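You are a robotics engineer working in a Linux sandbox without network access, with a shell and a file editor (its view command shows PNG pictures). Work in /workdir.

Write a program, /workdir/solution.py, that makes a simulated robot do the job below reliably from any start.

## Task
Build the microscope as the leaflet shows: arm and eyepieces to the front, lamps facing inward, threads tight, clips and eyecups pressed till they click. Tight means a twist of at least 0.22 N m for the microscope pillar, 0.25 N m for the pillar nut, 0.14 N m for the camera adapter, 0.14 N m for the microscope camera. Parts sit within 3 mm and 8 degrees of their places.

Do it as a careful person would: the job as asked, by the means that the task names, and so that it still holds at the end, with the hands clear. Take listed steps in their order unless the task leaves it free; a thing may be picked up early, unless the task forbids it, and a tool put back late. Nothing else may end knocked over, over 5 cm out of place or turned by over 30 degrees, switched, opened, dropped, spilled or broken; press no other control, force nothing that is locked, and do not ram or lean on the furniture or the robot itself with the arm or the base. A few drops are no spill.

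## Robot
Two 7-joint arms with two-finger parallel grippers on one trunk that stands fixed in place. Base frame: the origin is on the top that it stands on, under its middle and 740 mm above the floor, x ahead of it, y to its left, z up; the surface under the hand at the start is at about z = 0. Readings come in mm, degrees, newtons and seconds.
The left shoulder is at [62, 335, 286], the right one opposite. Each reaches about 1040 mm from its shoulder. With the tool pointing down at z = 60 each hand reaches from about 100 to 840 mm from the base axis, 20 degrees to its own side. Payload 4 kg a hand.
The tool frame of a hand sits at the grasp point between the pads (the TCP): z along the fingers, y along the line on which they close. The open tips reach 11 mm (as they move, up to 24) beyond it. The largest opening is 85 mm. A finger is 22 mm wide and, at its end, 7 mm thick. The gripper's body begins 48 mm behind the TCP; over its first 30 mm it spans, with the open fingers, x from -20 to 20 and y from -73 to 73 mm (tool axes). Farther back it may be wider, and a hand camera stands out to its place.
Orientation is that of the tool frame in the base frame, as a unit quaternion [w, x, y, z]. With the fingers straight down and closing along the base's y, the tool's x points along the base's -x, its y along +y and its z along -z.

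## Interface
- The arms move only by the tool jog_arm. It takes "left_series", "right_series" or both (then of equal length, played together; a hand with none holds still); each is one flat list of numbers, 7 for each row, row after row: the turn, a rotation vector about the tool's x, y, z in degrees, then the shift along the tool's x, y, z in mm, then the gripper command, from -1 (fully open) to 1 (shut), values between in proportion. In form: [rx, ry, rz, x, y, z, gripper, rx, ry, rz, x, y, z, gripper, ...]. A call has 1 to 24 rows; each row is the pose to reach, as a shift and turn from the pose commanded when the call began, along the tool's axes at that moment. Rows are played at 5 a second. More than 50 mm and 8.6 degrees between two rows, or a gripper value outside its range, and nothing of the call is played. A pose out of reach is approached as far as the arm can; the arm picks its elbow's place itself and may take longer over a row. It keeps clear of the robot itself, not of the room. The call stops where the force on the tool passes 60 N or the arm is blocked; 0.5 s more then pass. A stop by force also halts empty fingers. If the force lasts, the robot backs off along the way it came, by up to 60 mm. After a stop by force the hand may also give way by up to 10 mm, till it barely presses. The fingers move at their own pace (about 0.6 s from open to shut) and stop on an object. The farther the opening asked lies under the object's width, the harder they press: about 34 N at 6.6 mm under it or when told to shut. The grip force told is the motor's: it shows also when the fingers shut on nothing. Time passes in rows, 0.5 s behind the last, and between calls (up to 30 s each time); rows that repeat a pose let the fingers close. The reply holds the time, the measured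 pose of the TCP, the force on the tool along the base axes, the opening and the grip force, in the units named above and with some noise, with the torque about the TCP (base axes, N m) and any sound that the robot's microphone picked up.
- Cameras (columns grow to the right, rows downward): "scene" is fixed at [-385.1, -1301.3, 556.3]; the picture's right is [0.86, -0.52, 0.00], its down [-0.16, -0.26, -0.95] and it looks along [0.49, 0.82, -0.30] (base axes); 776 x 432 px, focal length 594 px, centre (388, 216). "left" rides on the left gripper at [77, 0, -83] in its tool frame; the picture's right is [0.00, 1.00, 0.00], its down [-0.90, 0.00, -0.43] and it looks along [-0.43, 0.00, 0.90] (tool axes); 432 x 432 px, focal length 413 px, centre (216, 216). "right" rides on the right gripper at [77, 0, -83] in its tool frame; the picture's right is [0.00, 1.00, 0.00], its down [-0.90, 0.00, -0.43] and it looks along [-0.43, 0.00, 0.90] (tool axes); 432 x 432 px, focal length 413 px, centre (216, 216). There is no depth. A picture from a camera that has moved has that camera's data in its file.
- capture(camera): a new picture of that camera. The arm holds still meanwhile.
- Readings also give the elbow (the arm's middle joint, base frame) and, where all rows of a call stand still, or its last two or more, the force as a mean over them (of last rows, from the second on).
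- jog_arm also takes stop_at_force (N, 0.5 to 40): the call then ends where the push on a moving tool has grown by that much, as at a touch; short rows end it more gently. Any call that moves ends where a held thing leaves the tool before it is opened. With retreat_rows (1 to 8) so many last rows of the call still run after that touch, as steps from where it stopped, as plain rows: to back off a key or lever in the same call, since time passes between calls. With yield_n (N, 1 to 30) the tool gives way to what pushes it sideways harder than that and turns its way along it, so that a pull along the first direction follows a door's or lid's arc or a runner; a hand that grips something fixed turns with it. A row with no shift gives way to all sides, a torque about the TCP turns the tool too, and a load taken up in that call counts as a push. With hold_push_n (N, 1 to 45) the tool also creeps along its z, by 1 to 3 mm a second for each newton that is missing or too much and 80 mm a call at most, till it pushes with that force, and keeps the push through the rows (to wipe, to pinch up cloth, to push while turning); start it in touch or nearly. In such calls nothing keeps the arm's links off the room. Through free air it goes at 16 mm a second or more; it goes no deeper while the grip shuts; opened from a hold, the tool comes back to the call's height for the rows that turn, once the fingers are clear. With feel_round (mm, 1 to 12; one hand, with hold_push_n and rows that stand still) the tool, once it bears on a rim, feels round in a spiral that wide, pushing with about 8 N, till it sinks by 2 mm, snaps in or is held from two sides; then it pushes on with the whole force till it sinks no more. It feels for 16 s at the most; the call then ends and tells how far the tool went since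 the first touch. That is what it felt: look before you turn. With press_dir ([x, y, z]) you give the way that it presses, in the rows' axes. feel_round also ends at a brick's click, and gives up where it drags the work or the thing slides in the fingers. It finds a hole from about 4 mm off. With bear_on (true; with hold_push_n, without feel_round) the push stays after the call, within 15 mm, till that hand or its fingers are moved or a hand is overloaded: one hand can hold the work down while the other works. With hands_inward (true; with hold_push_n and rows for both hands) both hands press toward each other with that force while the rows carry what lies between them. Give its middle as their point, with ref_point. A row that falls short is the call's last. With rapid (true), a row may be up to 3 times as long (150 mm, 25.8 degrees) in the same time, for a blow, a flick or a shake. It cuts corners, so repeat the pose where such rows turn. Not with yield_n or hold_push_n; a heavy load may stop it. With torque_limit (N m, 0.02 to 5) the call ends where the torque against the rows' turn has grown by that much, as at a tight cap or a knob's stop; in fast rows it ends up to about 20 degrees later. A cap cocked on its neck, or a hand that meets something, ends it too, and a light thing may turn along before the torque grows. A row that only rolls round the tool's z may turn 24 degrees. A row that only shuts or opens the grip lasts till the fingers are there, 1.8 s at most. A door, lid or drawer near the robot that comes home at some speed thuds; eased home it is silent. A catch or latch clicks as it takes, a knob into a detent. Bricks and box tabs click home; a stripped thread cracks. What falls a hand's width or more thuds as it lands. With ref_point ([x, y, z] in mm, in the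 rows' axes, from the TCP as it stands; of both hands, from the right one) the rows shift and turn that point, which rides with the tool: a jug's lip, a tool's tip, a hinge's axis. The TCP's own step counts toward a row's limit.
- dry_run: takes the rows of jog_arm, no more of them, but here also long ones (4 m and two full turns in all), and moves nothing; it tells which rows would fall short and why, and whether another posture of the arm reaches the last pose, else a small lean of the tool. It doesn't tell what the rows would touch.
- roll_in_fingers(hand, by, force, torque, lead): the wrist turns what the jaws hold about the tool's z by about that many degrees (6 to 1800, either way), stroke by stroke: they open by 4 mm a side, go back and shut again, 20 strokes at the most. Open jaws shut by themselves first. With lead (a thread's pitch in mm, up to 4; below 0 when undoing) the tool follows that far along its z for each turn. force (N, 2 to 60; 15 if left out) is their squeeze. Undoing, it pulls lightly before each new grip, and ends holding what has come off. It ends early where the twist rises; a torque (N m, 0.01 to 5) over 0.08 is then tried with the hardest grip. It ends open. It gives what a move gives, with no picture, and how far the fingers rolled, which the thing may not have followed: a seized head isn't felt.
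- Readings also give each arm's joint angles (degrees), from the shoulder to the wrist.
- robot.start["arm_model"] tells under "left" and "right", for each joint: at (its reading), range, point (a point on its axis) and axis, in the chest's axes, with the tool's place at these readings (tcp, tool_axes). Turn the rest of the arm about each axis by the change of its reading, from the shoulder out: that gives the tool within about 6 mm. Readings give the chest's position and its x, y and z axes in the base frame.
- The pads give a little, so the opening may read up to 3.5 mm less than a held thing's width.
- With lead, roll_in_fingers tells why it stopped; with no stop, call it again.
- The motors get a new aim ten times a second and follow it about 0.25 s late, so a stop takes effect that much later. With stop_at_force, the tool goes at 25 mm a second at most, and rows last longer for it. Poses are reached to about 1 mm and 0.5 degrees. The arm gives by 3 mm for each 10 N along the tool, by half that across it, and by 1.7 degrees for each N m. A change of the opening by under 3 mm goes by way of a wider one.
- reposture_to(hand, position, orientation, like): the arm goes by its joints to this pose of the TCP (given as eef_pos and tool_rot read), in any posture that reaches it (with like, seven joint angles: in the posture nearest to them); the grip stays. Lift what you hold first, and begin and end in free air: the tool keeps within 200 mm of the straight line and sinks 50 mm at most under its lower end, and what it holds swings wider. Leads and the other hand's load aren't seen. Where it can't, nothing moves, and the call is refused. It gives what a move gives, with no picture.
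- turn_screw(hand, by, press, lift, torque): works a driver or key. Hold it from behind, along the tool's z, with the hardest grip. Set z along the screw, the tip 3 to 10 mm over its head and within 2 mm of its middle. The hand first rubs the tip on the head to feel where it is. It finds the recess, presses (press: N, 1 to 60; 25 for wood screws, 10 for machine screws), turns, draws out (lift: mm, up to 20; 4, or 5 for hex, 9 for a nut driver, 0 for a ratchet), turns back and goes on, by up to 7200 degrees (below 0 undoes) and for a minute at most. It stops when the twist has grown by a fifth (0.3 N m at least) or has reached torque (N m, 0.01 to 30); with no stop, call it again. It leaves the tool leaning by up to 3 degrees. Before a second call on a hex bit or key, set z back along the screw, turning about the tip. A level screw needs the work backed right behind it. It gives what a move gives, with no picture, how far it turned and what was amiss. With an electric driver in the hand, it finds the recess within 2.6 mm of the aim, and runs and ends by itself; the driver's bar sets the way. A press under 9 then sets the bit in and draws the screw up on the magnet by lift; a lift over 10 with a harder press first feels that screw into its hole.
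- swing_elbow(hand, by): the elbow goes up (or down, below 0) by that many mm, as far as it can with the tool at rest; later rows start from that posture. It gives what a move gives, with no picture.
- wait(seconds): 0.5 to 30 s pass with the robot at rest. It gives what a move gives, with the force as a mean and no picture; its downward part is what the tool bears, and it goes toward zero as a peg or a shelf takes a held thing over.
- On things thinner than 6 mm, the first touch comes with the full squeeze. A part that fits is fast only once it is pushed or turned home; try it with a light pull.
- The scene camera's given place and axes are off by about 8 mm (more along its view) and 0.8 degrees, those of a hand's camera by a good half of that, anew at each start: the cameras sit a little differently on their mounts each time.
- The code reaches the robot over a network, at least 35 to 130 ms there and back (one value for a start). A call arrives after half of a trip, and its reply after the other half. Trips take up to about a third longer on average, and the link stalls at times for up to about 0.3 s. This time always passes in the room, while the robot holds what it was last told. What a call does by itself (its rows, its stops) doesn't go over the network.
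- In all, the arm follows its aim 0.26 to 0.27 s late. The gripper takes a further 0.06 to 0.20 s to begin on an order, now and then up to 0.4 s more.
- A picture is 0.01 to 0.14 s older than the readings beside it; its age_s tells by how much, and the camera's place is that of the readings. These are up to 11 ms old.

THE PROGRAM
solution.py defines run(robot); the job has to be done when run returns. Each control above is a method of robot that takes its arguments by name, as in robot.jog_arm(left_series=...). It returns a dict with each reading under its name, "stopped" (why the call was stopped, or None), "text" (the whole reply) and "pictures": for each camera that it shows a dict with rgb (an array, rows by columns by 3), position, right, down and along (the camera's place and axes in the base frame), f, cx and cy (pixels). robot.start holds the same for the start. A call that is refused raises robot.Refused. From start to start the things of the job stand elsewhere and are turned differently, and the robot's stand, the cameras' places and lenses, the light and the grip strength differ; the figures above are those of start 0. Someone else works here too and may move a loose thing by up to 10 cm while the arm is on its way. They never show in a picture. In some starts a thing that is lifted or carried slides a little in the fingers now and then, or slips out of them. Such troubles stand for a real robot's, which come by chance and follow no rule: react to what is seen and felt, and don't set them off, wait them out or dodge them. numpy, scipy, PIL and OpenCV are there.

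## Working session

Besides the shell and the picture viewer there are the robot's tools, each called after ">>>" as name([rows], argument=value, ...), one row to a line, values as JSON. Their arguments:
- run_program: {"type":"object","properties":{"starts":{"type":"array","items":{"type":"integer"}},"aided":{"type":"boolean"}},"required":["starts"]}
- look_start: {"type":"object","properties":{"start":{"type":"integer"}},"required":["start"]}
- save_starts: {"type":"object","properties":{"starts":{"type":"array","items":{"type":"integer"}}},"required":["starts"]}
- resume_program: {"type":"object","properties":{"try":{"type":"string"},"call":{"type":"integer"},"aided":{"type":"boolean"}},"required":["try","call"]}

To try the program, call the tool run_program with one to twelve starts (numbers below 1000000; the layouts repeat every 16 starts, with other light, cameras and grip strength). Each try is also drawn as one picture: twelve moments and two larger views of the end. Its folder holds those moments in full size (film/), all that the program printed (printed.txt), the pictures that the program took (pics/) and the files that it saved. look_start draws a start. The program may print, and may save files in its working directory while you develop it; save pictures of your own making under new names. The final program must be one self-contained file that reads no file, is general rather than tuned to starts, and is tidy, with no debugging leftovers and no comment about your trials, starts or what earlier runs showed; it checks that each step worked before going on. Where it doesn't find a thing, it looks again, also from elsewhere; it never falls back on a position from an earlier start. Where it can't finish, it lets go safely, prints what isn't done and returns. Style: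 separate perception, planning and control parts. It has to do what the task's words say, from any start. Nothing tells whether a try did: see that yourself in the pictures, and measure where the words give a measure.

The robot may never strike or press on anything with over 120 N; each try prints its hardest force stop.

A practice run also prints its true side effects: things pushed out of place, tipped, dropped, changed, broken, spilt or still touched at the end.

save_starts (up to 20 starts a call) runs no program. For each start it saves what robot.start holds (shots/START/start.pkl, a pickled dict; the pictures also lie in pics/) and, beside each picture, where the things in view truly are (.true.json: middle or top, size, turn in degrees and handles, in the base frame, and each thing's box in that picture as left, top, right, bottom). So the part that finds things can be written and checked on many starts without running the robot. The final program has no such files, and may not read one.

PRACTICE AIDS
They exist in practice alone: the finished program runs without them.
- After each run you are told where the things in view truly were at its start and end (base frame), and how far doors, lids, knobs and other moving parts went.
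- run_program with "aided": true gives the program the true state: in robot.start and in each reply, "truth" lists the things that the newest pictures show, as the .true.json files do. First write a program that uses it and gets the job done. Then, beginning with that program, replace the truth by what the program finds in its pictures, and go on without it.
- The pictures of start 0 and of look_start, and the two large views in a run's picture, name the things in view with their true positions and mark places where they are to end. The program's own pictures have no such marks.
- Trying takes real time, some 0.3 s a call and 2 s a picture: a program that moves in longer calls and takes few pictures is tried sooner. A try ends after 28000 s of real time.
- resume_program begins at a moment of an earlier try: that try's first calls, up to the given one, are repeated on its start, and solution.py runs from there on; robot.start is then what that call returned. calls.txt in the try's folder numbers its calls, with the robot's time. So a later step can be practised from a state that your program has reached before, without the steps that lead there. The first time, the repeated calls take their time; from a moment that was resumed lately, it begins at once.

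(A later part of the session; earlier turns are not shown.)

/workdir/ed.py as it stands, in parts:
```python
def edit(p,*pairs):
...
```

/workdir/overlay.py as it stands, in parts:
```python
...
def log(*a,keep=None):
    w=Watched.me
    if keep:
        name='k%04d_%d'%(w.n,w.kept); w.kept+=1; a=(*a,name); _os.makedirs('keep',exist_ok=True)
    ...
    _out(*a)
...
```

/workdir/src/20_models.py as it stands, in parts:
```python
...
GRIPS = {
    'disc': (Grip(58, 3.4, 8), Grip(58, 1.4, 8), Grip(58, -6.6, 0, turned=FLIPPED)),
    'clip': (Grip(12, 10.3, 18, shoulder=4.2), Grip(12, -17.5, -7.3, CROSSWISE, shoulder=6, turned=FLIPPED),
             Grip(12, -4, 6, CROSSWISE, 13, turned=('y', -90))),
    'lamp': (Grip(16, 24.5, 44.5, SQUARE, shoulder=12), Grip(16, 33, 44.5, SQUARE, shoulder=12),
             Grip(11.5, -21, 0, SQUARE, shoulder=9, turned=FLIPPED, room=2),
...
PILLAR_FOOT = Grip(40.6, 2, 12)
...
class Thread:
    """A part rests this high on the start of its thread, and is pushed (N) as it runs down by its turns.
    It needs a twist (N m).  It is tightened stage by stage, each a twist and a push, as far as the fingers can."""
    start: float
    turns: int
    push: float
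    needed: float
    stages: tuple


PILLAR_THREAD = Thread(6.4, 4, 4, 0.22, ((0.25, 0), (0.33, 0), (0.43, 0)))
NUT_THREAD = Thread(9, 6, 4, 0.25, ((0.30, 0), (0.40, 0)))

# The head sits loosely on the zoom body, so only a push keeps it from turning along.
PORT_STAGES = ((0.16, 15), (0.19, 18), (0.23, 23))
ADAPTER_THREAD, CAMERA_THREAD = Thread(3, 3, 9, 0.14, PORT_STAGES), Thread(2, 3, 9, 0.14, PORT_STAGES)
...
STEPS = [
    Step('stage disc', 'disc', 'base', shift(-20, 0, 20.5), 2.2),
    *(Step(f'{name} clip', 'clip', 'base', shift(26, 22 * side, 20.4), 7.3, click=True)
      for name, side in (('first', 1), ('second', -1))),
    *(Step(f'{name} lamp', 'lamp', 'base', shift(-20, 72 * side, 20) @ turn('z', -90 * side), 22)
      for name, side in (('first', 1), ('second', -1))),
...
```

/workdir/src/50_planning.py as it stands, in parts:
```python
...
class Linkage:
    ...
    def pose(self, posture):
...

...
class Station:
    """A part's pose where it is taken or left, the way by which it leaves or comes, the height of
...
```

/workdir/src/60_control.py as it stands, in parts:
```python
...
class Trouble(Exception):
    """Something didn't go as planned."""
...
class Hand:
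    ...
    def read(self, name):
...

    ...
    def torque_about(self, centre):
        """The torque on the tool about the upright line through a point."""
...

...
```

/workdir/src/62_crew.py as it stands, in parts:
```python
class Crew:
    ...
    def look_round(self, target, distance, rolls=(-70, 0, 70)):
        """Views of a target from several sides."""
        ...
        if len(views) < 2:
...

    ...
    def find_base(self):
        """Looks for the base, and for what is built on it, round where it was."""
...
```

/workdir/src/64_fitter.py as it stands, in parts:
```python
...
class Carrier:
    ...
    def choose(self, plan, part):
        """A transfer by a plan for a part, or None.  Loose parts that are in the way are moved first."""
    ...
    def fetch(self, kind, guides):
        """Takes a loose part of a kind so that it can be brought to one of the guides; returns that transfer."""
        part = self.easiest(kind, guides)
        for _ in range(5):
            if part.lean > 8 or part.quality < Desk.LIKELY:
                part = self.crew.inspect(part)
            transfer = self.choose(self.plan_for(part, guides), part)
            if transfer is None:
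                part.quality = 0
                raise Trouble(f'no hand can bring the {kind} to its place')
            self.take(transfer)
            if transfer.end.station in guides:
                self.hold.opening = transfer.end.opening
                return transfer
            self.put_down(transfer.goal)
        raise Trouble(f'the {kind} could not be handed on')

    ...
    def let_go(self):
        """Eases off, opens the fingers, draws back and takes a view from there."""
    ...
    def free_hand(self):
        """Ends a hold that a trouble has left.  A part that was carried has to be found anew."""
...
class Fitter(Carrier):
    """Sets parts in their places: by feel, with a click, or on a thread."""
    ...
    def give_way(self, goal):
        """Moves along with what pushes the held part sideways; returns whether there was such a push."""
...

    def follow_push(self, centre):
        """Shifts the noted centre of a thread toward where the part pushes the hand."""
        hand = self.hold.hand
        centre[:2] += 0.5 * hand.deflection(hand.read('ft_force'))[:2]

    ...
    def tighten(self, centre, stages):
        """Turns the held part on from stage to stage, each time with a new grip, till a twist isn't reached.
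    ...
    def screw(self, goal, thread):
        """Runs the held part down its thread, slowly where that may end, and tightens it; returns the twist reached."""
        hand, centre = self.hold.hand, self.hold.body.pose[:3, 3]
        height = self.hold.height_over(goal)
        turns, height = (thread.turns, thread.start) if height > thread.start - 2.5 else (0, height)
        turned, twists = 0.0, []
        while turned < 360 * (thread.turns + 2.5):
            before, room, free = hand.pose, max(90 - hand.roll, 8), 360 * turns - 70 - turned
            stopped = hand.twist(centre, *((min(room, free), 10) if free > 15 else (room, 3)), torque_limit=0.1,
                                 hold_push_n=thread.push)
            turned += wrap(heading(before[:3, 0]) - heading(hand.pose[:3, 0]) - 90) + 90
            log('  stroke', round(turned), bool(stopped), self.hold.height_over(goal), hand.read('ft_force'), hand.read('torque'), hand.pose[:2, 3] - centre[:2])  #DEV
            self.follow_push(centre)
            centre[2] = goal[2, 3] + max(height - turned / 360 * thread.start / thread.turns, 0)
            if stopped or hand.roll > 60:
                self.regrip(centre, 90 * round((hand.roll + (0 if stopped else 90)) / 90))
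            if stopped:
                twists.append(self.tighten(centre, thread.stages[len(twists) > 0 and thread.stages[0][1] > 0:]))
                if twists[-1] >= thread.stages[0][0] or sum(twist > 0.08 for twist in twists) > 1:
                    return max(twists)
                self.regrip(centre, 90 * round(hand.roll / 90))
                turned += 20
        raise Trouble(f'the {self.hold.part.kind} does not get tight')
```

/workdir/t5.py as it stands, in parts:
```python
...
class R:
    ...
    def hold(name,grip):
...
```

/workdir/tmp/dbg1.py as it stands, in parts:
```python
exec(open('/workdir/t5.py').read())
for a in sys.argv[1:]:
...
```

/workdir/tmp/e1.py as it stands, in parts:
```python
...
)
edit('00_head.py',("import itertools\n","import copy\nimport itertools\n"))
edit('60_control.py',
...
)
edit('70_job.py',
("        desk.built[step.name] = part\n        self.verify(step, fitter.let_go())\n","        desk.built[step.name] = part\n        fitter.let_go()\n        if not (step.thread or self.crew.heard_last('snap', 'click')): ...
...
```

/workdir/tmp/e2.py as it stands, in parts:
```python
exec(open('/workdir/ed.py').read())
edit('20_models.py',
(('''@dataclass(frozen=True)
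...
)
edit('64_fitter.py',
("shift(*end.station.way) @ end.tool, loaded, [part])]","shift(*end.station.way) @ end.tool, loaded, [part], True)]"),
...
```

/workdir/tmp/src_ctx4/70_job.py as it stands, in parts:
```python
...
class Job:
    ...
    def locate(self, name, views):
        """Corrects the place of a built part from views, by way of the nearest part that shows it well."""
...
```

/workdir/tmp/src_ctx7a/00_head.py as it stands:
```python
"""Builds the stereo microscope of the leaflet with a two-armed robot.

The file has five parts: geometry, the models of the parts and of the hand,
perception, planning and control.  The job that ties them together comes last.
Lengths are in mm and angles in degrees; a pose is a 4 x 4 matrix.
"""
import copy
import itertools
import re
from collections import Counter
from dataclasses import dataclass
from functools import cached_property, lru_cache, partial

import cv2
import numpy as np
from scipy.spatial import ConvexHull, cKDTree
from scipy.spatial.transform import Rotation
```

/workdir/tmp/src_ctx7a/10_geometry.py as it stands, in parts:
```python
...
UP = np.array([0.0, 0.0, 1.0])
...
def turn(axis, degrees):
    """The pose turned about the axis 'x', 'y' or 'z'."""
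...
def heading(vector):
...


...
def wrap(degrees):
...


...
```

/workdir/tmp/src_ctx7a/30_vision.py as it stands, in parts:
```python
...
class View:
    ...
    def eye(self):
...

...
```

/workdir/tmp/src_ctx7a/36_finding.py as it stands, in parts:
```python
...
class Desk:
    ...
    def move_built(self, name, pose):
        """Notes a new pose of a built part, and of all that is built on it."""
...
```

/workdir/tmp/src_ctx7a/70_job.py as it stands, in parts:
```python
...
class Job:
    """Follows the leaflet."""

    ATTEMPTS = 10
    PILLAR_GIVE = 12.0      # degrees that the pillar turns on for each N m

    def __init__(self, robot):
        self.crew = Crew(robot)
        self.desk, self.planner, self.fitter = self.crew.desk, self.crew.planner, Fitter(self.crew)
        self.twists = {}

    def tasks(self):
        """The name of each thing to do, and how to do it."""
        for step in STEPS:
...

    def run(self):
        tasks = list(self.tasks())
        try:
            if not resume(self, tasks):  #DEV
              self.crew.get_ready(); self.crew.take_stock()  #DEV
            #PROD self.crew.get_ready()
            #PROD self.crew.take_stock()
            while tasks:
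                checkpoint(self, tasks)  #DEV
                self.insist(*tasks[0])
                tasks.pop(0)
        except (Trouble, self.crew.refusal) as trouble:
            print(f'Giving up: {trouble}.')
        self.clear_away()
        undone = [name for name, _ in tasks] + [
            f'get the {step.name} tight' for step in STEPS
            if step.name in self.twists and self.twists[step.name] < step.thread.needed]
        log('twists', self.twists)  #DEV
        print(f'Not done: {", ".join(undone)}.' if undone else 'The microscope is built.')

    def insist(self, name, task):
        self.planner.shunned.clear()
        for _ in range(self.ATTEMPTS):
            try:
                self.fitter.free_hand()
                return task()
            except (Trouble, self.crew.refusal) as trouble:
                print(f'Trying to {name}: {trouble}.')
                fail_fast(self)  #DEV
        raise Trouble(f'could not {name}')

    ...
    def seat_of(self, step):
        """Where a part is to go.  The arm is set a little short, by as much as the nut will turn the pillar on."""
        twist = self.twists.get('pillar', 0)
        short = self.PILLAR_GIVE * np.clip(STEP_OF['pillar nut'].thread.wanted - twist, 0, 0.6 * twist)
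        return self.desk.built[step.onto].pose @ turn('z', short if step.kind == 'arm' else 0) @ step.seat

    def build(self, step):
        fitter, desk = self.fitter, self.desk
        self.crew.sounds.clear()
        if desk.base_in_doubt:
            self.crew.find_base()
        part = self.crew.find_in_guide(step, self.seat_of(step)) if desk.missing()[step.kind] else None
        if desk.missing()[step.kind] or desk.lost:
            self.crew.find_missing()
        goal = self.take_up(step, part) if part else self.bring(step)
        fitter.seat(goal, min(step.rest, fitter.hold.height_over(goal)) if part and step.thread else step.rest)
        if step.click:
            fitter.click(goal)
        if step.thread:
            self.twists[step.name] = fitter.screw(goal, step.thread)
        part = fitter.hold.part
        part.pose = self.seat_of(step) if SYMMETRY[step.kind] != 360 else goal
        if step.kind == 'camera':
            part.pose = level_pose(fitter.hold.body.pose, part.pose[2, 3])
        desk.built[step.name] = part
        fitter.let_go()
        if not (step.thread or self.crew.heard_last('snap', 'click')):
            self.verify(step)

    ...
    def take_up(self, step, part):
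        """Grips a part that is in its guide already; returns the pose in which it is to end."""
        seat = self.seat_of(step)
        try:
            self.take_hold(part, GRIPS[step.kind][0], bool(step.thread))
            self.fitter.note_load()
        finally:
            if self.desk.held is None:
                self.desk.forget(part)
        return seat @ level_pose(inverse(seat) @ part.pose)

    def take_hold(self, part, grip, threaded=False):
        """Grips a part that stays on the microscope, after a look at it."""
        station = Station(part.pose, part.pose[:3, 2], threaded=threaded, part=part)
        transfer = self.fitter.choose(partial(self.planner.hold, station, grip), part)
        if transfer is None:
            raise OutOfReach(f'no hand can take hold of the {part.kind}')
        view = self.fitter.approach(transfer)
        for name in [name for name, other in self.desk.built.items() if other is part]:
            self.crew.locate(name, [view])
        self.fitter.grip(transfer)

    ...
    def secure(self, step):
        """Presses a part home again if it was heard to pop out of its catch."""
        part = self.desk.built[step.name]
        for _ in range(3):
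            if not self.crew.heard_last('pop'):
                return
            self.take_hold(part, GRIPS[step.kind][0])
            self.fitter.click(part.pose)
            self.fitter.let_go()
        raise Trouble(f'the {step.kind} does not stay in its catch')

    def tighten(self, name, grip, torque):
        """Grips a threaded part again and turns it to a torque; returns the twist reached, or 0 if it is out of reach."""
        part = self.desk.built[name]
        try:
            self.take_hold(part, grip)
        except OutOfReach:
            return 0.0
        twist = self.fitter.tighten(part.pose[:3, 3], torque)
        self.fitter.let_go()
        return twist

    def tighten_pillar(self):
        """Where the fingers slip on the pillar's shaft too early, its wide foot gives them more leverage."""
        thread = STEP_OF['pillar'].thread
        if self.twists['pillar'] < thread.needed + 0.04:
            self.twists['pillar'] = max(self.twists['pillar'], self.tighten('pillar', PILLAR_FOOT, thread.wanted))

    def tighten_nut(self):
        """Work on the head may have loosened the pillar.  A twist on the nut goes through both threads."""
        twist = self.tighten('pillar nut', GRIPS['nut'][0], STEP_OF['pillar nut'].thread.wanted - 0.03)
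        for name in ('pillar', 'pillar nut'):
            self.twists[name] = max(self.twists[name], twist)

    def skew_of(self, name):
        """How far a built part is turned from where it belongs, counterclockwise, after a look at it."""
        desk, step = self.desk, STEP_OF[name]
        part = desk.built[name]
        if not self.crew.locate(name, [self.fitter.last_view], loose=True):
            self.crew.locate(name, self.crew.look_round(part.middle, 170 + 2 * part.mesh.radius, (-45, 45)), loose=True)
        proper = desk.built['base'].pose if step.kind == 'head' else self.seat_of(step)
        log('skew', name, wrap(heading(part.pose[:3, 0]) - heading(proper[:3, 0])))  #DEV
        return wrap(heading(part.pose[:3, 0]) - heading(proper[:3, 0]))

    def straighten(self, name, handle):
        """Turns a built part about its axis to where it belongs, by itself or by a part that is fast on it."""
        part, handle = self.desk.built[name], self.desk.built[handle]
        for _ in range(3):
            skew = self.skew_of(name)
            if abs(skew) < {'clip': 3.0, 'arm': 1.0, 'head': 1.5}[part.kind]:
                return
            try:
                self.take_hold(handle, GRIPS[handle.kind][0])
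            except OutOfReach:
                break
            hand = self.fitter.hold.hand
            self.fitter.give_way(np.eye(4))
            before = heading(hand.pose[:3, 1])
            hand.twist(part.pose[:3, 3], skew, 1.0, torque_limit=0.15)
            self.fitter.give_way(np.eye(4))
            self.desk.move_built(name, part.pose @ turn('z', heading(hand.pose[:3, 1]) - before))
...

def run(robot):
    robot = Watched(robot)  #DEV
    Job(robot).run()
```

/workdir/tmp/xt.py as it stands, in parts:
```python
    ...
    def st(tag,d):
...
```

```bash
cd /workdir; cat overlay.py mk.py t5.py tmp/xt.py
```

```text
import pickle as _pk, os as _os, time as _time
np.set_printoptions(precision=2,suppress=True,linewidth=200)
class Watched:
    me=None
    def __init__(s,r): s.r=r; s.n=0; s.start=r.start; s.Refused=r.Refused; s.t=r.start.get('time',0); s.last_text=''; Watched.me=s; s.kept=0; s.t0=_time.time()
    def __getattr__(s,k):
        f=getattr(s.r,k)
        def g(**a):
            s.n+=1; r=f(**a); s.t=r.get('time',s.t); s.last_text=r['text'][-260:]
            if r.get('stopped') and not any(o in a for o in('stop_at_force','torque_limit')): _out('  STOPPED',k,r['stopped'])
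            snd=r.get('sound') or r.get('heard')
            if snd: _out('  SOUND',snd)
            return r
        return g
def _fmt(a): return '%.2f'%a if isinstance(a,(float,np.floating)) else str(a)
def _out(*a):
    w=Watched.me
    with open('log.txt','a') as f: f.write('%4d %6.0f '%(w.n,w.t)+' '.join(map(_fmt,a))+'\n')
def _draw(body,v,size=300):
    o=Outline(body,v)
    if not len(o.index): return np.zeros((size,size,3),np.uint8)
    c=(o.pixels.min(0)+o.pixels.max(0))/2; r=np.ptp(o.pixels,axis=0).max()/2+14; k=size/2/r
    im=cv2.warpAffine(v.rgb[...,::-1].copy(),np.array([[k,0,size/2-k*c[0]],[0,k,size/2-k*c[1]]]),(size,size),flags=cv2.INTER_CUBIC)
    im=(255*(im/255)**.75).astype(np.uint8)
    for p,ff in zip((o.pixels-c)*k+size/2,o.nearest(np.zeros(len(o.index)),1.0)[1]): cv2.circle(im,(int(p[0]*16),int(p[1]*16)),11,(0,255,0) if ff>.3 else (0,0,255),-1,cv2.LINE_AA,4)
    return im
def _kind(mesh): return next((k for k,m in [*MESHES.items(),*LANDMARKS.items()] if m is mesh),None)
def _pack(v):
    own=[(_kind(b.mesh),b.pose,None if _kind(b.mesh) else 2*float(np.abs(b.mesh.quads[:12,:,1]).min())) for b in v.own_parts]
    return dict(jpg=cv2.imencode('.png',v.rgb)[1],told=v.told,pose=v.pose,f=v.focal,side=v.camera,own=own)
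def log(*a,keep=None):
    w=Watched.me
    if keep:
        name='k%04d_%d'%(w.n,w.kept); w.kept+=1; a=(*a,name); _os.makedirs('keep',exist_ok=True)
        cv2.imwrite(f'keep/{name}.jpg',np.hstack([_draw(keep[0],v) for v in keep[1:]]))
        _pk.dump(dict(kind=_kind(keep[0].mesh),pose=keep[0].pose,views=[_pack(v) for v in keep[1:]],built=[(n,p.kind,p.pose) for n,p in w.job.desk.built.items()]),open(f'keep/{name}.pkl','wb'))
    _out(*a)
def log_parts(desk,views,kind=None):
    w=Watched.me; _os.makedirs('keep',exist_ok=True)
    _pk.dump(dict(views=[_pack(v) for v in views],parts=[(p.kind,p.pose,p.quality) for p in desk.parts],racks=[(r.mesh is LAMP_RACK,r.pose) for r in desk.racks]),open('keep/s%04d.pkl'%w.n,'wb'))
    _out('parts; missing',list(desk.missing()),'racks',len(desk.racks),'cpu %.0f'%_time.process_time(),' | '.join('%s %d,%d,%.0f L%d q%.2f'%(p.kind,*p.pose[:3,3],p.lean,p.quality) for p in desk.loose() if kind in(None,p.kind)))
def checkpoint(job,tasks):
    w=Watched.me; d=job.desk; _out('=====',tasks[0][0],'real %.0f cpu %.0f'%(_time.time()-w.t0,_time.process_time())); _os.makedirs('state',exist_ok=True)
    _pk.dump(dict(n=w.n,left=[t[0] for t in tasks],parts=[(p.kind,p.pose,p.quality) for p in d.parts],built={k:d.parts.index(p) for k,p in d.built.items()},racks=[(r.mesh is LAMP_RACK,r.pose) for r in d.racks],
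      clutter=d.clutter,covered=d.covered,twists=job.twists,strength=job.planner.strength,hands={k:(h.command,h.mount_error,h.mount) for k,h in job.crew.hands.items()},
      rd={k:v for k,v in job.crew.hands['left'].readings.items() if k not in('pictures','truth')}),open('state/%04d.pkl'%w.n,'wb'))
    if STOP_AT and STOP_AT in tasks[0][0]: raise Trouble('dev stop')
_State=_pk.load(open(RESUME,'rb')) if RESUME else None
if _State:
    _Hand_init=Hand.__init__
    def _init(s,robot,readings,sounds,side):
        for k,v in _State['rd'].items(): readings.setdefault(k,v)
        robot.start=dict(robot.start,arm_model=_State['rd']['arm_model'],**{'chest position':_State['rd']['chest position']})
        s.robot,s.readings,s.side,s.sounds=robot,readings,side,sounds; s.linkage=Linkage(robot.start,side); s.command,s.mount_error,s.mount=_State['hands'][side]
    Hand.__init__=_init
def resume(job,tasks):
    w=Watched.me; w.job=job; S=_State
    if not S: return False
    d=job.desk; w.n=S['n']; d.parts=[Part(MESHES[k],p,k,q) for k,p,q in S['parts']]; d.built={k:d.parts[i] for k,i in S['built'].items()}
    d.racks=[Body(LAMP_RACK if a else DISC_RACK,p) for a,p in S['racks']]; d.clutter,d.covered=S['clutter'],S['covered']; job.twists=S['twists']; job.planner.strength=S['strength']
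    while tasks[0][0]!=S['left'][0]: tasks.pop(0)
    return True
def fail_fast(job):
    w=Watched.me; w.fails=w.__dict__.get('fails',0)+1
    if w.fails>MAX_FAILS: job.clear_away=lambda:None; raise Trouble('dev: too many troubles')
_print=print
def print(*a):
    _print(*a); _out('PRINT',*a)
def log_plan(t):
    if t is None: return _out('plan NONE')
    g=t.start.grasp; k=t.start.station.part.kind
    _out('plan',k,t.side,'grip',GRIPS[k].index(g.grip) if g.grip in GRIPS[k] else '-','tilt',g.tilt,'az',g.azimuth,'len',float(g.length),'cost',float(t.cost),*(('via',t.end.station.pose[:2,3].round(),'up',t.end.station.pose[2,2]) if t.end.station.fee else ()))
def inject_drop(fitter,pose):
    w=Watched.me; h=fitter.hold; done=w.__dict__.setdefault('dropped',set()); rng=np.random.default_rng(w.n+int(abs(h.hand.pose[0,3])*10))
    if not DROPS or h.part.kind not in DROPS.split(',') or h.part.kind in done: return
    done.add(h.part.kind); r=fitter.crew.route(h.hand,h.hand.pose,h.tool_for(pose),np.vstack([hand_boxes(h.hand.width),load_box(h.part.mesh,h.load)]))
    rows=paced(r,46,8.); n=max(1,int(len(rows)*rng.uniform(.1,.8))); rows=rows[:min(n+3,22)]; org=h.hand.pose; v=h.hand.series(inverse(org)@rows); k=next(iter(v))
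    for i in range(max(len(rows)-3,0),len(rows)): v[k][7*i+6]=float(max(1-(h.hand.width+14)/42.5,-1))
    h.hand.call('jog_arm',**v); h.hand.rest(); h.hand.set_opening(0); _out('INJECTED DROP',h.part.kind,h.body.middle.round())
    raise Trouble('dev drop')
import fcntl as _fc
def _locked(f):
    def g(*a,**k):
        while True:
            for i in range(3):
                h=open('/tmp/stock%d.lock'%i,'w')
                try: _fc.flock(h,_fc.LOCK_EX|_fc.LOCK_NB)
                except OSError: h.close(); continue
                try: return f(*a,**k)
                finally: h.close()
            import select; select.select([],[],[],2)
    return g
Desk.take_stock=_locked(Desk.take_stock)
cv2.setNumThreads(1)
"""mk.py [final] [resume=path] [stop=text] [fails=n] [extra.py]"""
import sys,glob,re
opt=dict(a.split('=',1) for a in sys.argv[1:] if '=' in a)
src=''.join(open(f).read() for f in sorted(glob.glob('/workdir/src/*.py')))
if 'final' in sys.argv:
    src=''.join(l.replace('#PROD ','') for l in src.splitlines(True) if not l.rstrip().endswith('#DEV'))
else:
    src+=f"\nRESUME={opt.get('resume')!r}; STOP_AT={opt.get('stop')!r}; MAX_FAILS={opt.get('fails',99)}; DROPS={opt.get('drop')!r}\n"+open('/workdir/overlay.py').read()
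    src+=''.join(open(a).read() for a in sys.argv[1:] if a.endswith('.py'))
compile(src,'solution.py','exec'); open('/workdir/solution.py','w').write(src); print(len(src.splitlines()),'lines')
exec(open('/workdir/dev.py').read())
def log(*a,**k): pass
def log_plan(t): pass
class R:
    Refused=KeyError
def setup(n):
    r=R(); r.start=pickle.load(open(f'/workdir/runs/{RUNS[n]}/survey.pkl','rb'))['start']; job=Job(r); D=job.desk; C=job.crew; job.twists['pillar']=.3
    d=pickle.load(open(f'/workdir/tmp/desk_{n}.pkl','rb')); D.parts=[Part(MESHES[k],p,k,q) for k,p,q in d['parts']]; D.racks=[Body(LAMP_RACK if a else DISC_RACK,p) for a,p in d['racks']]
    for p in D.parts: p.pose=shift(z=max(-p.cloud[:,2].min(),0))@p.pose
    D.clutter,D.covered=d['clutter'],d['covered']; D.built['base']=next(p for p in D.parts if p.kind=='base'); out=[]
    for k,h in C.hands.items():
        h.readings[k+'_eef_pos']=C.parks[k][:3,3]; h.readings[k+'_tool_rot']=np.roll(Rotation.from_matrix(C.parks[k][:3,:3]).as_quat(),1); h.reaches=lambda p:True; h.robot.last_text=''
    F=job.fitter; C.inspect=lambda p:p
    def desc(t):
        g=t.start.grasp; k=t.start.station.part.kind
        return '%s%s:%d/%.1f'%(t.side[0].upper(),GRIPS[k].index(g.grip) if g.grip in GRIPS[k] else '',g.tilt,t.cost)
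    def take(t):
        p=t.start.station.part; out.append(p.kind[:4]+('*' if p.lean>8 else '')+' '+desc(t)); F.hold=Hold(None,p,None,0,None)
    def put(pose): F.hold.part.pose=pose; out[-1]+='>'
    F.take,F.put_down=take,put
    rooms=C.rooms
    def rooms2(w=(),clutter=True,slack=0):
        if not clutter: out.append('!C')
        return rooms(w,clutter,slack)
    C.rooms=rooms2
    return job,out,desc
if __name__=='__main__' and 't5' in sys.argv[0]:
  for n in map(int,sys.argv[1:]):
    job,out,desc=setup(n); D=job.desk; F=job.fitter; t=time.time()
    def hold(name,grip):
        p=D.built[name]; h=F.choose(partial(job.planner.hold,Station(p.pose,UP,part=p),grip),p); out.append('[%s %s]'%(name[-6:],desc(h) if h else 'NONE'))
    for st in STEPS[:int(os.environ.get('UPTO',99))]:
        seat=job.seat_of(st); job.planner.shunned.clear()
        def ins(step,spin):
            if abs(heading(spin[:3,0]))>10 and step.kind=='lamp': out[-1]+='@'
            return job.seat_of(step)@spin
        job.insert=ins; F.seat=lambda *a:None; F.let_go=lambda:None
        try: job.bring(st); part=F.hold.part
        except Trouble as e:
            out.append(st.kind+' FAIL'); c=[p for p in D.loose() if p.kind==st.kind]
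            if c: part=c[0]
            else: part=Part(MESHES[st.kind],seat,st.kind); D.parts.append(part)
        if job.planner.shunned: out[-1]+='(%d)'%len(job.planner.shunned)
        part.pose=seat; D.built[st.name]=part
        if st.name=='pillar': hold('pillar',PILLAR_FOOT)
    if 'UPTO' not in os.environ: hold('camera',GRIPS['camera'][0]); hold('pillar nut',GRIPS['nut'][0])
    print(n,'%.0fs'%(time.time()-t),', '.join(out),flush=True)

# ---- experiment on tightening (aided; truth only logged)
_NAMES={'microscope base':'B','microscope pillar':'P','riser sleeve':'S','focus arm':'A','pillar collar':'C','pillar nut':'N','zoom body':'Z','viewing head':'H','camera adapter':'D','microscope camera':'K'}
def ty(hand,which):
    r=hand.robot.capture(camera='scene'); T=r.get('truth') or []
    if isinstance(T,dict): T=[t for v in T.values() for t in v]
    d={_NAMES.get(t['name']):t for t in T}
    return ' '.join('%s%d'%(k,d[k]['yaw']) for k in which if k in d)
def tq(hand,n=3):
    out=[hand.read('torque')[2]]
    for _ in range(n): hand.rest(); out.append(hand.read('torque')[2])
    return np.array(out)
def xl(tag,hand,which,n=3):
    t=tq(hand,n); log('  X',tag,'hand %.1f'%heading(hand.pose[:3,0]),t,hand.read('mean force'),ty(hand,which)); return t
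_tighten0=Fitter.tighten
def _tighten(self,centre,torque,push=0):
    hand,kind=self.hold.hand,self.hold.part.kind
    done=Watched.me.__dict__.setdefault('xdone',set())
    if kind not in('pillar','nut') or kind in done:
        r=_tighten0(self,centre,torque,push); log('  X after',kind,ty(hand,'BPACNZHDK')); return r
    done.add(kind); W='BP' if kind=='pillar' else 'BPSACN'
    xl('start',hand,W); best=0
    for i in range(12):
        self.give_way(np.eye(4)); hand.twist(centre,3,1); t=xl('step',hand,W); best=max(best,t[1:].mean())
        if t[1:].mean()>(0.27 if kind=='pillar' else .22): break
    if best<.08: return best
    xl('long',hand,W,8)
    for i in range(7):
        hand.twist(centre,-1.5 if kind=='pillar' else -1,1); xl('back',hand,W,2)
    for limit in ((0.2,0.3) if kind=='pillar' else (0.25,0.33)):
        self.regrip(centre,90*round(hand.roll/90)); xl('regripped',hand,W,2)
        st=hand.twist(centre,22,1,torque_limit=limit); log('  X text',bool(st),hand.readings['text'][-200:].replace('\n',' ')); xl('limit %.2f'%limit,hand,W)
        self.regrip(centre,90*round(hand.roll/90)); xl('regripped',hand,W,2)
        for i in range(4):
            hand.twist(centre,1.5 if kind=='pillar' else .5,.75); t=xl('probe',hand,W); best=max(best,t[1:].mean())
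    return best
Fitter.tighten=_tighten
def _turn_arm(job):
    arm=job.desk.built['focus arm']; skew=job.skew_of('focus arm'); W='BPSACN'
    true=wrap(heading(arm.pose[:3,0])-heading(job.desk.built['base'].pose[:3,0])); log('X arm skew',true)
    job.take_hold(arm,GRIPS['arm'][0]); hand=job.fitter.hold.hand; job.fitter.give_way(np.eye(4)); h0=heading(hand.pose[:3,1]); xl('arm start',hand,W)
    c=arm.pose[:3,3].copy()
    def st(tag,d):
        hand.twist(c,d,.5); t=hand.torque_about(c); log('  X about',t); xl(tag,hand,W,0); return t
    for i in range(3): st('arm ccw',-1)
    for i in range(16):
        left=true+wrap(heading(hand.pose[:3,1])-h0)
        if left<.3 or st('arm cw',min(1.5,left))>.6: break
    job.fitter.give_way(np.eye(4)); job.desk.move_built('focus arm',arm.pose@turn('z',heading(hand.pose[:3,1])-h0)); job.fitter.let_go(); job.skew_of('focus arm'); log('X end',ty(hand,W))
    log('X arm skew',wrap(heading(arm.pose[:3,0])-heading(job.desk.built['base'].pose[:3,0])))
_tasks0=Job.tasks
def _tasks(self):
    for name,task in _tasks0(self):
        if any(k in name for k in('disc','clip','lamp')): continue
        yield name,task
        if name=='fit the pillar nut': yield 'X turn the arm',partial(_turn_arm,self)
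Job.tasks=_tasks
def _seat_of(self,step): return self.desk.built[step.onto].pose@turn('z',7 if step.kind=='arm' else 0)@step.seat
Job.seat_of=_seat_of
_cp0=checkpoint
def checkpoint(job,tasks):
    _cp0(job,tasks)
    r=job.crew.hands['left'].robot.capture(camera='scene'); T=r.get('truth') or []; b=job.desk.built['base'].pose
    _out('TRUTH',' | '.join('%s %d,%d,%d y%d t%d'%(t['name'].split()[-1],*t['centre'],t['yaw'],t['tilt']) for t in T if np.linalg.norm(np.array(t['centre'][:2])-b[:2,3])<140))
```

```bash
cd /workdir; cat ed.py; grep -n "def move_built" -A14 src/36_finding.py; grep -n "def forget" -A14 src/36_finding.py; grep -n "def review" -A40 src/36_finding.py
```

```text
def edit(p,*pairs):
    p='/workdir/src/'+p; s=open(p).read()
    for a,b in pairs:
        if isinstance(a,tuple):
            assert s.count(a[0])==1,(p,a[0],s.count(a[0])); i=s.index(a[0]); j=s.index(a[1],i+1) if a[1] else len(s); s=s[:i]+b+s[j:]
        else:
            assert s.count(a)==1,(p,a,s.count(a)); s=s.replace(a,b)
    open(p,'w').write(s)
399:    def move_built(self, name, pose):
400-        """Notes a new pose of a built part, and of all that is built on it."""
401-        change = pose @ inverse(self.built[name].pose)
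402-        moved = {name}
403-        for step in STEPS:
404-            if step.onto in moved and step.name in self.built:
405-                moved.add(step.name)
406-        for other in moved:
407-            self.built[other].pose = change @ self.built[other].pose
408-
409-    def free_places(self, radius):
410-        """Places with nothing but the bare desk within a radius."""
411-        taken = cKDTree(np.vstack([self.covered, *(body.cloud[:, :2] for body in self.things())]))
412-        grid = np.mgrid[90:600:30, -800:400:30].reshape(2, -1).T.astype(float)
413-        return grid[taken.query(grid)[0] > radius]
395:    def forget(self, part):
396-        self.parts.remove(part)
397-        self.lost.append(part.middle)
398-
399-    def move_built(self, name, pose):
400-        """Notes a new pose of a built part, and of all that is built on it."""
401-        change = pose @ inverse(self.built[name].pose)
402-        moved = {name}
403-        for step in STEPS:
404-            if step.onto in moved and step.name in self.built:
405-                moved.add(step.name)
406-        for other in moved:
407-            self.built[other].pose = change @ self.built[other].pose
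408-
409-    def free_places(self, radius):
382:    def review(self, views, wanted=None):
383-        """Checks the loose parts that the views show well, and forgets those that aren't there any more."""
384-        for part in self.loose():
385-            known = self.things([part])
386-            showing = [view for view in views_of(part, views, known)
387-                       if part is wanted or shown_share(part, view, known) > 0.8]
388-            if showing:
389-                seen = examine(part.kind, part.pose, showing, known, freedom=0.4)
390-                if seen.quality < (0.33 if part is wanted else 0.2):
391-                    self.forget(part)
392-                elif part is wanted or gap(seen.pose, part.pose)[0] > 3 and seen.quality > self.LIKELY:
393-                    part.pose, part.quality = seen.pose, seen.quality
394-
395-    def forget(self, part):
396-        self.parts.remove(part)
397-        self.lost.append(part.middle)
398-
399-    def move_built(self, name, pose):
400-        """Notes a new pose of a built part, and of all that is built on it."""
401-        change = pose @ inverse(self.built[name].pose)
402-        moved = {name}
403-        for step in STEPS:
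404-            if step.onto in moved and step.name in self.built:
405-                moved.add(step.name)
406-        for other in moved:
407-            self.built[other].pose = change @ self.built[other].pose
408-
409-    def free_places(self, radius):
410-        """Places with nothing but the bare desk within a radius."""
411-        taken = cKDTree(np.vstack([self.covered, *(body.cloud[:, :2] for body in self.things())]))
412-        grid = np.mgrid[90:600:30, -800:400:30].reshape(2, -1).T.astype(float)
413-        return grid[taken.query(grid)[0] > radius]
414-
415-    def places_near(self, wish, radius, keep_off):
416-        """Free places for a thing with a radius, well apart and away from some points, first those near a wish."""
417-        places = []
418-        for margin, count in ((55, 5), (25, 9)):
419-            for place in sorted(self.free_places(radius + margin), key=lambda place: np.linalg.norm(place - wish[:2])):
420-                if (len(places) < count and all(np.linalg.norm(place - other) > 80 for other in places)
421-                        and all(np.linalg.norm(place - point[:2]) > radius + 110 for point in keep_off)):
422-                    places.append(place)
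```

```bash
cd /workdir; cat > tmp/e3.py <<'EOF'
exec(open('/workdir/ed.py').read())
edit('64_fitter.py',
("""                twists.append(self.tighten(centre, thread.stages[len(twists) > 0 and thread.stages[0][1] > 0:]))
                if twists[-1] >= thread.stages[0][0] or sum(twist > 0.08 for twist in twists) > 1:
                    return max(twists)
""","""                twists.append(self.tighten(centre, thread.harder_stages if twists else thread.stages))
                if twists[-1] >= thread.stages[0][0] or sum(twist > 0.08 for twist in twists) > 1:
                    return max(twists)
"""))
edit('20_models.py',
("""    stages: tuple

""","""    stages: tuple

    @property
    def harder_stages(self):
        \"\"\"The stages for a second try: those with more push than the first, if there are any.\"\"\"
        return [stage for stage in self.stages if stage[1] > self.stages[0][1]] or self.stages

"""))
edit('70_job.py',
("""    PILLAR_GIVE = 12.0      # degrees that the pillar turns on for each N m
""","""    PILLAR_GIVE = 60.0      # degrees that the pillar turns on for each N m

    # For the parts that can be turned in their seats: how far they may stay askew, and the most twist to use.
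    STRAIGHTENING = {'clip': (3.0, 0.15), 'arm': (1.2, 0.6), 'head': (1.5, 0.15)}
"""),
(("        for step in STEPS:\n            yield f'fit","    def run(self)"),"""        for step in STEPS:
            yield f'fit the {step.name}', partial(self.build, step)
            if step.kind == 'pillar':
                yield 'tighten the pillar by its foot', self.tighten_pillar
            if step.kind in ('clip', 'head'):
                yield f'straighten the {step.name}', partial(self.straighten, step.name, step.name)
            if step.click:
                yield f'make sure that the {step.name} holds', partial(self.secure, step)
            if step.kind == 'nut' or step is STEPS[-1]:
                yield f'turn the arm to the front after the {step.name}', partial(self.straighten, 'focus arm', 'focus arm')
            if step.kind == 'camera' or step is STEPS[-1]:
                yield f'turn the head to the front after the {step.name}', partial(self.straighten, 'viewing head', 'camera')

"""),
("""                self.fitter.free_hand()
                return task()
""","""                self.fitter.free_hand()
                if self.desk.base_in_doubt:
                    self.crew.find_base()
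                return task()
"""),
("""        if desk.base_in_doubt:
            self.crew.find_base()
        part =""","""        part ="""),
(("        twist = self.twists.get('pillar', 0)","        return self.desk.built[step.onto].pose @ turn"),
"""        short = min(1.5 + self.PILLAR_GIVE * max(NUT_THREAD.stages[-1][0] - self.twists.get('pillar', 0), 0), 6.5)
"""),
("self.take_hold(part, GRIPS[step.kind][0], bool(step.thread))","self.take_hold(part, GRIPS[step.kind][:1], threaded=bool(step.thread))"),
(("    def take_hold(","        if transfer is None"),'''    def take_hold(self, part, grips, threaded=False, sweep=0.0):
        """Grips a part that stays on the microscope, after a look at it, with room to turn it by a sweep."""
        station = Station(part.pose, part.pose[:3, 2], threaded=threaded, part=part, sweep=sweep)
        transfer = self.fitter.choose(partial(self.planner.hold, station, grips), part)
'''),
("self.crew.locate(name, [view])\n","self.crew.locate(name, [view], loose=True)\n"),
("self.take_hold(part, GRIPS[step.kind][0])","self.take_hold(part, GRIPS[step.kind][:1])"),
(("    def tighten(self, name","def run(robot)"),'''    def tighten_pillar(self):
        """The fingers slip early on the pillar's shaft; its wide foot gives them more leverage."""
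        pillar, twist = self.desk.built['pillar'], self.twists['pillar']
        stages = [stage for stage in PILLAR_THREAD.stages if stage[0] > twist]
        if stages:
            with contextlib.suppress(OutOfReach):
                self.take_hold(pillar, (PILLAR_FOOT,), sweep=Fitter.LAST_STROKE)
                self.twists['pillar'] = max(twist, self.fitter.tighten(pillar.pose[:3, 3].copy(), stages))
                self.fitter.let_go()

    def skew_of(self, name):
        """How far a built part is turned from the base's front, counterclockwise, after a look at it."""
        part, base = self.desk.built[name], self.desk.built['base']
        if not self.crew.locate(name, [self.fitter.last_view], loose=True):
            self.crew.locate(name, self.crew.look_round(part.middle, 170 + 2 * part.mesh.radius, (-45, 45)), loose=True)
        log('skew', name, wrap(heading(part.pose[:3, 0]) - heading(base.pose[:3, 0])))  #DEV
        return wrap(heading(part.pose[:3, 0]) - heading(base.pose[:3, 0]))

    def straighten(self, name, handle):
        """Turns a built part about its axis till it points to the front, by itself or by a part that is fast on it."""
        part, handle = self.desk.built[name], self.desk.built[handle]
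        tolerance, torque = self.STRAIGHTENING[part.kind]
        for _ in range(3):
            skew = self.skew_of(name)
            if abs(skew) < tolerance:
                return
            try:
                self.take_hold(handle, GRIPS[handle.kind][:2], sweep=skew)
            except OutOfReach:
                break
            turned = self.fitter.swivel(part.pose[:3, 3], skew, torque)
            self.desk.move_built(name, part.pose @ turn('z', -turned))
            self.fitter.let_go()
        if abs(self.skew_of(name)) > 6:
            raise Trouble(f'the {name} stays askew')


'''))
edit('00_head.py',("import copy\n","import contextlib\nimport copy\n"))
edit('64_fitter.py',
("    def follow_push(self, centre):",'''    def swivel(self, centre, degrees, torque):
        """Turns the held part clockwise about an upright axis, with no more than a twist; returns how far it went."""
        hand, turned = self.hold.hand, 0.0
        self.give_way(np.eye(4))
        before = heading(hand.pose[:3, 1])
        for _ in range(3):
            stopped = hand.twist(centre, degrees - turned, 0.8, torque_limit=torque)
            self.give_way(np.eye(4))
            turned = wrap(before - heading(hand.pose[:3, 1]))
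            log('  swivel', degrees, turned, hand.torque_about(centre), stopped)  #DEV
            if stopped or abs(degrees - turned) < 0.4:
                break
        return turned

    def follow_push(self, centre):'''))
EOF
python3 tmp/e3.py
sed -i 's/r=fitter.crew.route(h.hand,h.hand.pose,h.tool_for(pose),np.vstack(\[hand_boxes(h.hand.width),load_box(h.part.mesh,h.load)\]))/r=fitter.crew.route(h.hand,h.hand.pose,h.tool_for(pose),np.vstack([hand_boxes(h.hand.width),load_box(h.part.mesh,h.load)]),loaded=True)/' overlay.py; grep -c "loaded=True" overlay.py
python3 - <<'EOF'
s=open('/workdir/t5.py').read()
s=s.replace("def hold(name,grip):","def hold(name,grip,sweep=0):").replace("Station(p.pose,UP,part=p),grip)","Station(p.pose,UP,part=p,sweep=sweep),grip)")
s=s.replace("hold('pillar',PILLAR_FOOT)","hold('pillar',(PILLAR_FOOT,),27)\n        if st.kind=='nut': hold('focus arm',GRIPS['arm'][:2],4)")
s=s.replace("hold('camera',GRIPS['camera'][0]); hold('pillar nut',GRIPS['nut'][0])","hold('camera',GRIPS['camera'][:2],5); hold('focus arm',GRIPS['arm'][:2],-2)")
open('/workdir/t5.py','w').write(s)
EOF
python3 mk.py fails=6; cat dev.py | head -20; export OMP_NUM_THREADS=1; (timeout 500 python3 t5.py 0 2 4 6 8 10 12 14 > tmp/p0.txt 2>&1 &  timeout 500 python3 t5.py 1 3 5 7 9 11 13 15 > tmp/p1.txt 2>&1; wait); cat tmp/p0.txt tmp/p1.txt
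```

```text
1
3053 lines
exec(open('/workdir/lib.py').read())
import json,os
RUNS=sorted([os.path.basename(p) for p in glob.glob('/workdir/runs/02[78]_start*')],key=lambda r:int(r.split('start')[1])%16)
def load_survey(run):
    d=pickle.load(open(f'/workdir/runs/{run}/survey.pkl','rb')); out=[]
    for q in d['views']:
        T=q['told']; v=View(dict(rgb=q['rgb'],position=T[:3,3],right=T[:3,0],down=T[:3,1],along=T[:3,2],f=q["f"],cx=216,cy=216),q["side"])
        v.own_parts=[Body(Mesh([block(*b,DARK) for b in finger_boxes(q['width'])]),q['hand'])]; v.side=q['side']; v.d=q; out.append(v)
    return out,d['start']
NAMES={'microscope base':'base','stage disc':'disc','stage clip':'clip','side lamp':'lamp','microscope pillar':'pillar','riser sleeve':'sleeve','focus arm':'arm','pillar collar':'collar','pillar nut':'nut','zoom body':'zoom','viewing head':'head','relay lens':'relay','camera adapter':'adapter','microscope camera':'camera','eyepiece':'eyepiece','eyecup':'eyecup'}
def truth(n):
    out=[]
    for f in glob.glob(f'/workdir/shots/{n%16}/pics/*.true.json'):
        T=json.load(open(f)); T=T['things'] if isinstance(T,dict) else T
        for t in T:
            e=(NAMES.get(t['name'],t['name']),tuple(t['centre']))
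            if e not in out: out.append(e)
    return out
def calibrated(n):
    r=RUNS[n]; V,s=load_survey(r); f=f'/workdir/tmp/cal_{r}.pkl'
0 87s disc R0:0/1.4, clip R0:0/1.4, clip R0:0/1.4, lamp R0:15/2.0, lamp* R2:-90/10.8>, lamp* L0:45/3.1, pill R0:0/2.1, !C, [pillar R:45/1.7], slee R0:45/3.0, arm L0:0/1.4, coll L0:0/1.4, nut L0:0/2.3, [us arm L0:55/2.9], zoom L0:0/1.4, head R0:0/1.5, rela L0:-15/2.3, adap R0:25/6.3>, adap R0:0/1.4, came R0:35/6.6>, came R0:0/1.4, eyep L0:0/1.5, eyep L0:15/2.0, eyec R0:0/1.6, eyec L0:-15/1.9, [camera R0:0/0.7], !C, !C, !C, [us arm NONE]
2 68s disc R0:0/1.4, clip R0:0/1.4, clip R0:0/1.4, lamp L1:0/2.5, lamp L0:15/2.0, pill L0:0/2.1, arm R0:0/4.0>, [pillar L:45/1.8], slee L0:45/3.6, arm R0:0/1.4, coll R0:0/1.4, nut R0:0/1.6, [us arm R0:55/2.3], zoom R0:0/1.4, head R0:0/2.0, rela L0:15/2.4, adap R0:0/1.9, came R0:0/1.4, eyep L0:0/1.5, eyep L0:0/1.5, eyec L0:0/1.5, eyec L0:15/2.1, [camera R0:0/0.7], !C, !C, !C, [us arm NONE]
4 70s disc R0:0/2.2, clip R0:0/1.5, clip R0:0/1.5, lamp L0:-15/2.0, lamp R1:0/2.3, pill R0:0/2.0, arm L0:0/4.1>, [pillar R:45/1.5], slee R0:45/2.8, arm R0:15/2.3, coll R0:0/1.4, nut L0:0/5.3>, nut R0:0/1.4, [us arm R0:70/2.0], zoom R0:0/1.4, head R0:0/1.4, rela R0:35/2.7, adap R0:0/1.4, came R0:0/1.4, eyep R0:15/2.2, eyep R0:15/2.0, eyec R0:25/2.3, eyec R0:15/2.0, [camera R0:0/0.7], !C, !C, !C, [us arm NONE]
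6 79s disc R0:0/1.4, clip R0:0/1.4, clip R0:0/1.4, lamp L0:15/2.5, lamp L0:15/2.0, pill L0:0/1.4, arm R0:0/3.9>, [pillar L:45/2.4], slee R0:45/2.8, arm R0:0/1.4, coll R0:0/1.4, nut R0:0/1.4, [us arm R0:55/2.4], zoom L0:0/1.4, head L0:0/1.4, rela L0:0/1.4, adap L0:0/2.2, came L0:-35/6.9>, came R0:0/1.4, eyep L0:0/1.5, eyep L0:0/1.6, eyec L0:0/1.5, eyec L0:0/1.5, [camera R0:0/0.7], !C, !C, !C, [us arm NONE]
8 90s disc R0:45/2.9, clip R0:35/2.7, clip* L0:35/14.5>, clip* R0:0/1.7, lamp L0:-35/2.5, lamp R0:15/2.0, pill R0:0/1.4, arm R0:0/4.1>, [pillar R:45/1.8], slee R0:45/2.9, arm R0:0/1.4, coll R0:0/1.4, nut R0:25/6.2>, nut R0:0/1.4, [us arm L0:-55/2.3], zoom R0:0/1.4, head R0:0/1.4, rela R0:0/1.4, adap R0:0/1.4, came R0:0/1.9, eyep R0:0/1.9, eyep R0:0/1.7, eyec R0:0/1.9, eyec R0:0/1.8, [camera R0:0/0.7], !C, !C, !C, [us arm NONE]
10 71s disc R0:0/2.9, clip R0:0/1.8, clip R0:0/1.9, lamp L0:-15/1.8, lamp* R2:90/18.9>, lamp* R0:35/11.5@, lamp R0:15/1.9, pill R0:0/1.6, slee R0:0/4.1>, [pillar L:-55/4.3], slee R0:45/2.7, arm R0:15/2.0, coll R0:0/1.4, nut R0:0/1.4, [us arm R0:70/2.0], zoom R0:15/1.9, head R0:0/1.4, rela R0:0/1.4, adap R0:0/1.4, came R0:0/1.4, eyep R0:15/2.2, eyep R0:15/2.0, eyec R0:25/2.4, eyec R0:15/2.1, [camera R0:0/0.7], !C, !C, !C, [us arm NONE]
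1 84s disc L0:0/1.4, clip L0:0/1.4, clip L0:0/1.4, lamp R0:15/1.8, lamp R0:35/2.7, pill R0:0/1.4, slee R0:70/7.7>, !C, [pillar R:45/1.6], slee R0:45/2.8, arm R0:0/1.7, coll R0:0/1.4, nut R0:0/1.4, [us arm R0:70/1.9], zoom L0:25/2.6, head R0:0/1.8, rela R0:25/2.3, adap R0:0/1.4, came R0:0/4.3, eyep R0:25/2.3, eyep R0:35/2.6, eyec R0:25/2.5, eyec R0:35/2.6, [camera R0:0/0.7], !C, !C, !C, [us arm NONE]
3 62s disc R0:45/2.9, clip R0:25/2.5, clip R0:25/2.7, lamp L0:-25/2.3, lamp R0:15/1.8, pill R0:0/2.1, arm R0:0/4.2>, [pillar R:45/1.8], slee R0:55/3.3, arm R0:0/1.4, coll R0:0/1.4, nut L0:-15/5.8>, nut R0:0/1.4, [us arm R0:55/2.2], zoom R0:15/2.0, head R0:0/1.4, rela R0:15/2.0, adap R0:0/1.4, came R0:0/1.4, eyep R0:0/1.6, eyep R0:0/1.6, eyec R0:0/1.7, eyec R0:0/1.6, [camera R0:0/0.7], !C, !C, !C, [us arm NONE]
5 76s disc R0:0/2.0, clip R0:15/2.0, clip* R0:15/2.1, lamp R0:15/1.8, lamp R0:15/1.8, pill R0:0/1.4, !C, !C, [pillar R:45/3.1], slee R0:45/2.8, arm R0:0/2.0, coll R0:0/1.4, nut L0:25/6.7>, nut R0:0/1.4, [us arm R0:70/2.0], zoom R0:15/2.1, head R0:0/1.7, rela R0:15/2.0, adap R0:0/1.4, came R0:0/1.8, eyep R0:25/2.2, eyep R0:15/2.1, eyec R0:25/2.2, eyec R0:15/2.0, [camera R0:0/0.7], !C, !C, !C, [us arm NONE]
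7 73s disc R0:45/2.9, clip L0:-15/2.1, clip* L0:-90/12.2>, clip* L0:-45/6.5, lamp L0:-15/1.9, lamp R0:15/1.8, pill R0:0/1.4, !C, !C, !C, [pillar L:-55/5.8], slee R0:45/2.8, arm R0:15/2.0, coll R0:0/1.4, nut R0:0/1.4, [us arm R0:70/2.0], zoom R0:0/1.4, head R0:0/1.4, rela R0:0/1.5, adap R0:25/6.4>, adap R0:0/1.4, came R0:0/1.4, eyep R0:15/2.3, eyep R0:15/2.1, eyec R0:25/2.5, eyec R0:0/2.2, [camera R0:0/0.7], !C, !C, !C, [us arm NONE]
9 95s disc L0:0/1.8, clip L0:0/1.9, clip* L0:15/2.4, lamp L1:-15/4.5, lamp* R0:55/5.0, pill L0:0/1.6, !C, !C, !C, [pillar NONE], slee R0:45/3.1, arm R0:15/2.3, coll L0:0/1.4, nut L0:0/1.4, [us arm R0:55/2.1], zoom R0:15/1.9, head R0:0/1.4, rela R0:0/1.4, adap R0:0/1.4, came R0:0/1.4, eyep L0:-15/1.9, eyep L0:-25/2.5, eyec R0:35/3.7, eyec R0:25/3.6, [camera R0:0/0.7], !C, !C, !C, [us arm NONE]
11 74s disc L0:45/2.2, clip R0:0/1.4, clip R0:0/1.4, lamp L1:0/2.6, lamp L0:15/2.0, pill R0:-25/6.1>, pill L0:0/1.4, arm R0:0/4.0>, [pillar L:45/1.8], slee L0:45/2.9, arm R0:0/1.4, coll L0:0/1.4, nut L0:0/1.5, [us arm R0:55/2.3], zoom R0:0/1.4, head L0:0/1.4, rela R0:0/1.8, adap R0:0/1.4, came L0:0/1.4, eyep L0:0/1.5, eyep L0:0/1.5, eyec L0:0/1.5, eyec R0:0/1.6, [camera R0:0/0.7], !C, !C, !C, [us arm NONE]
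```

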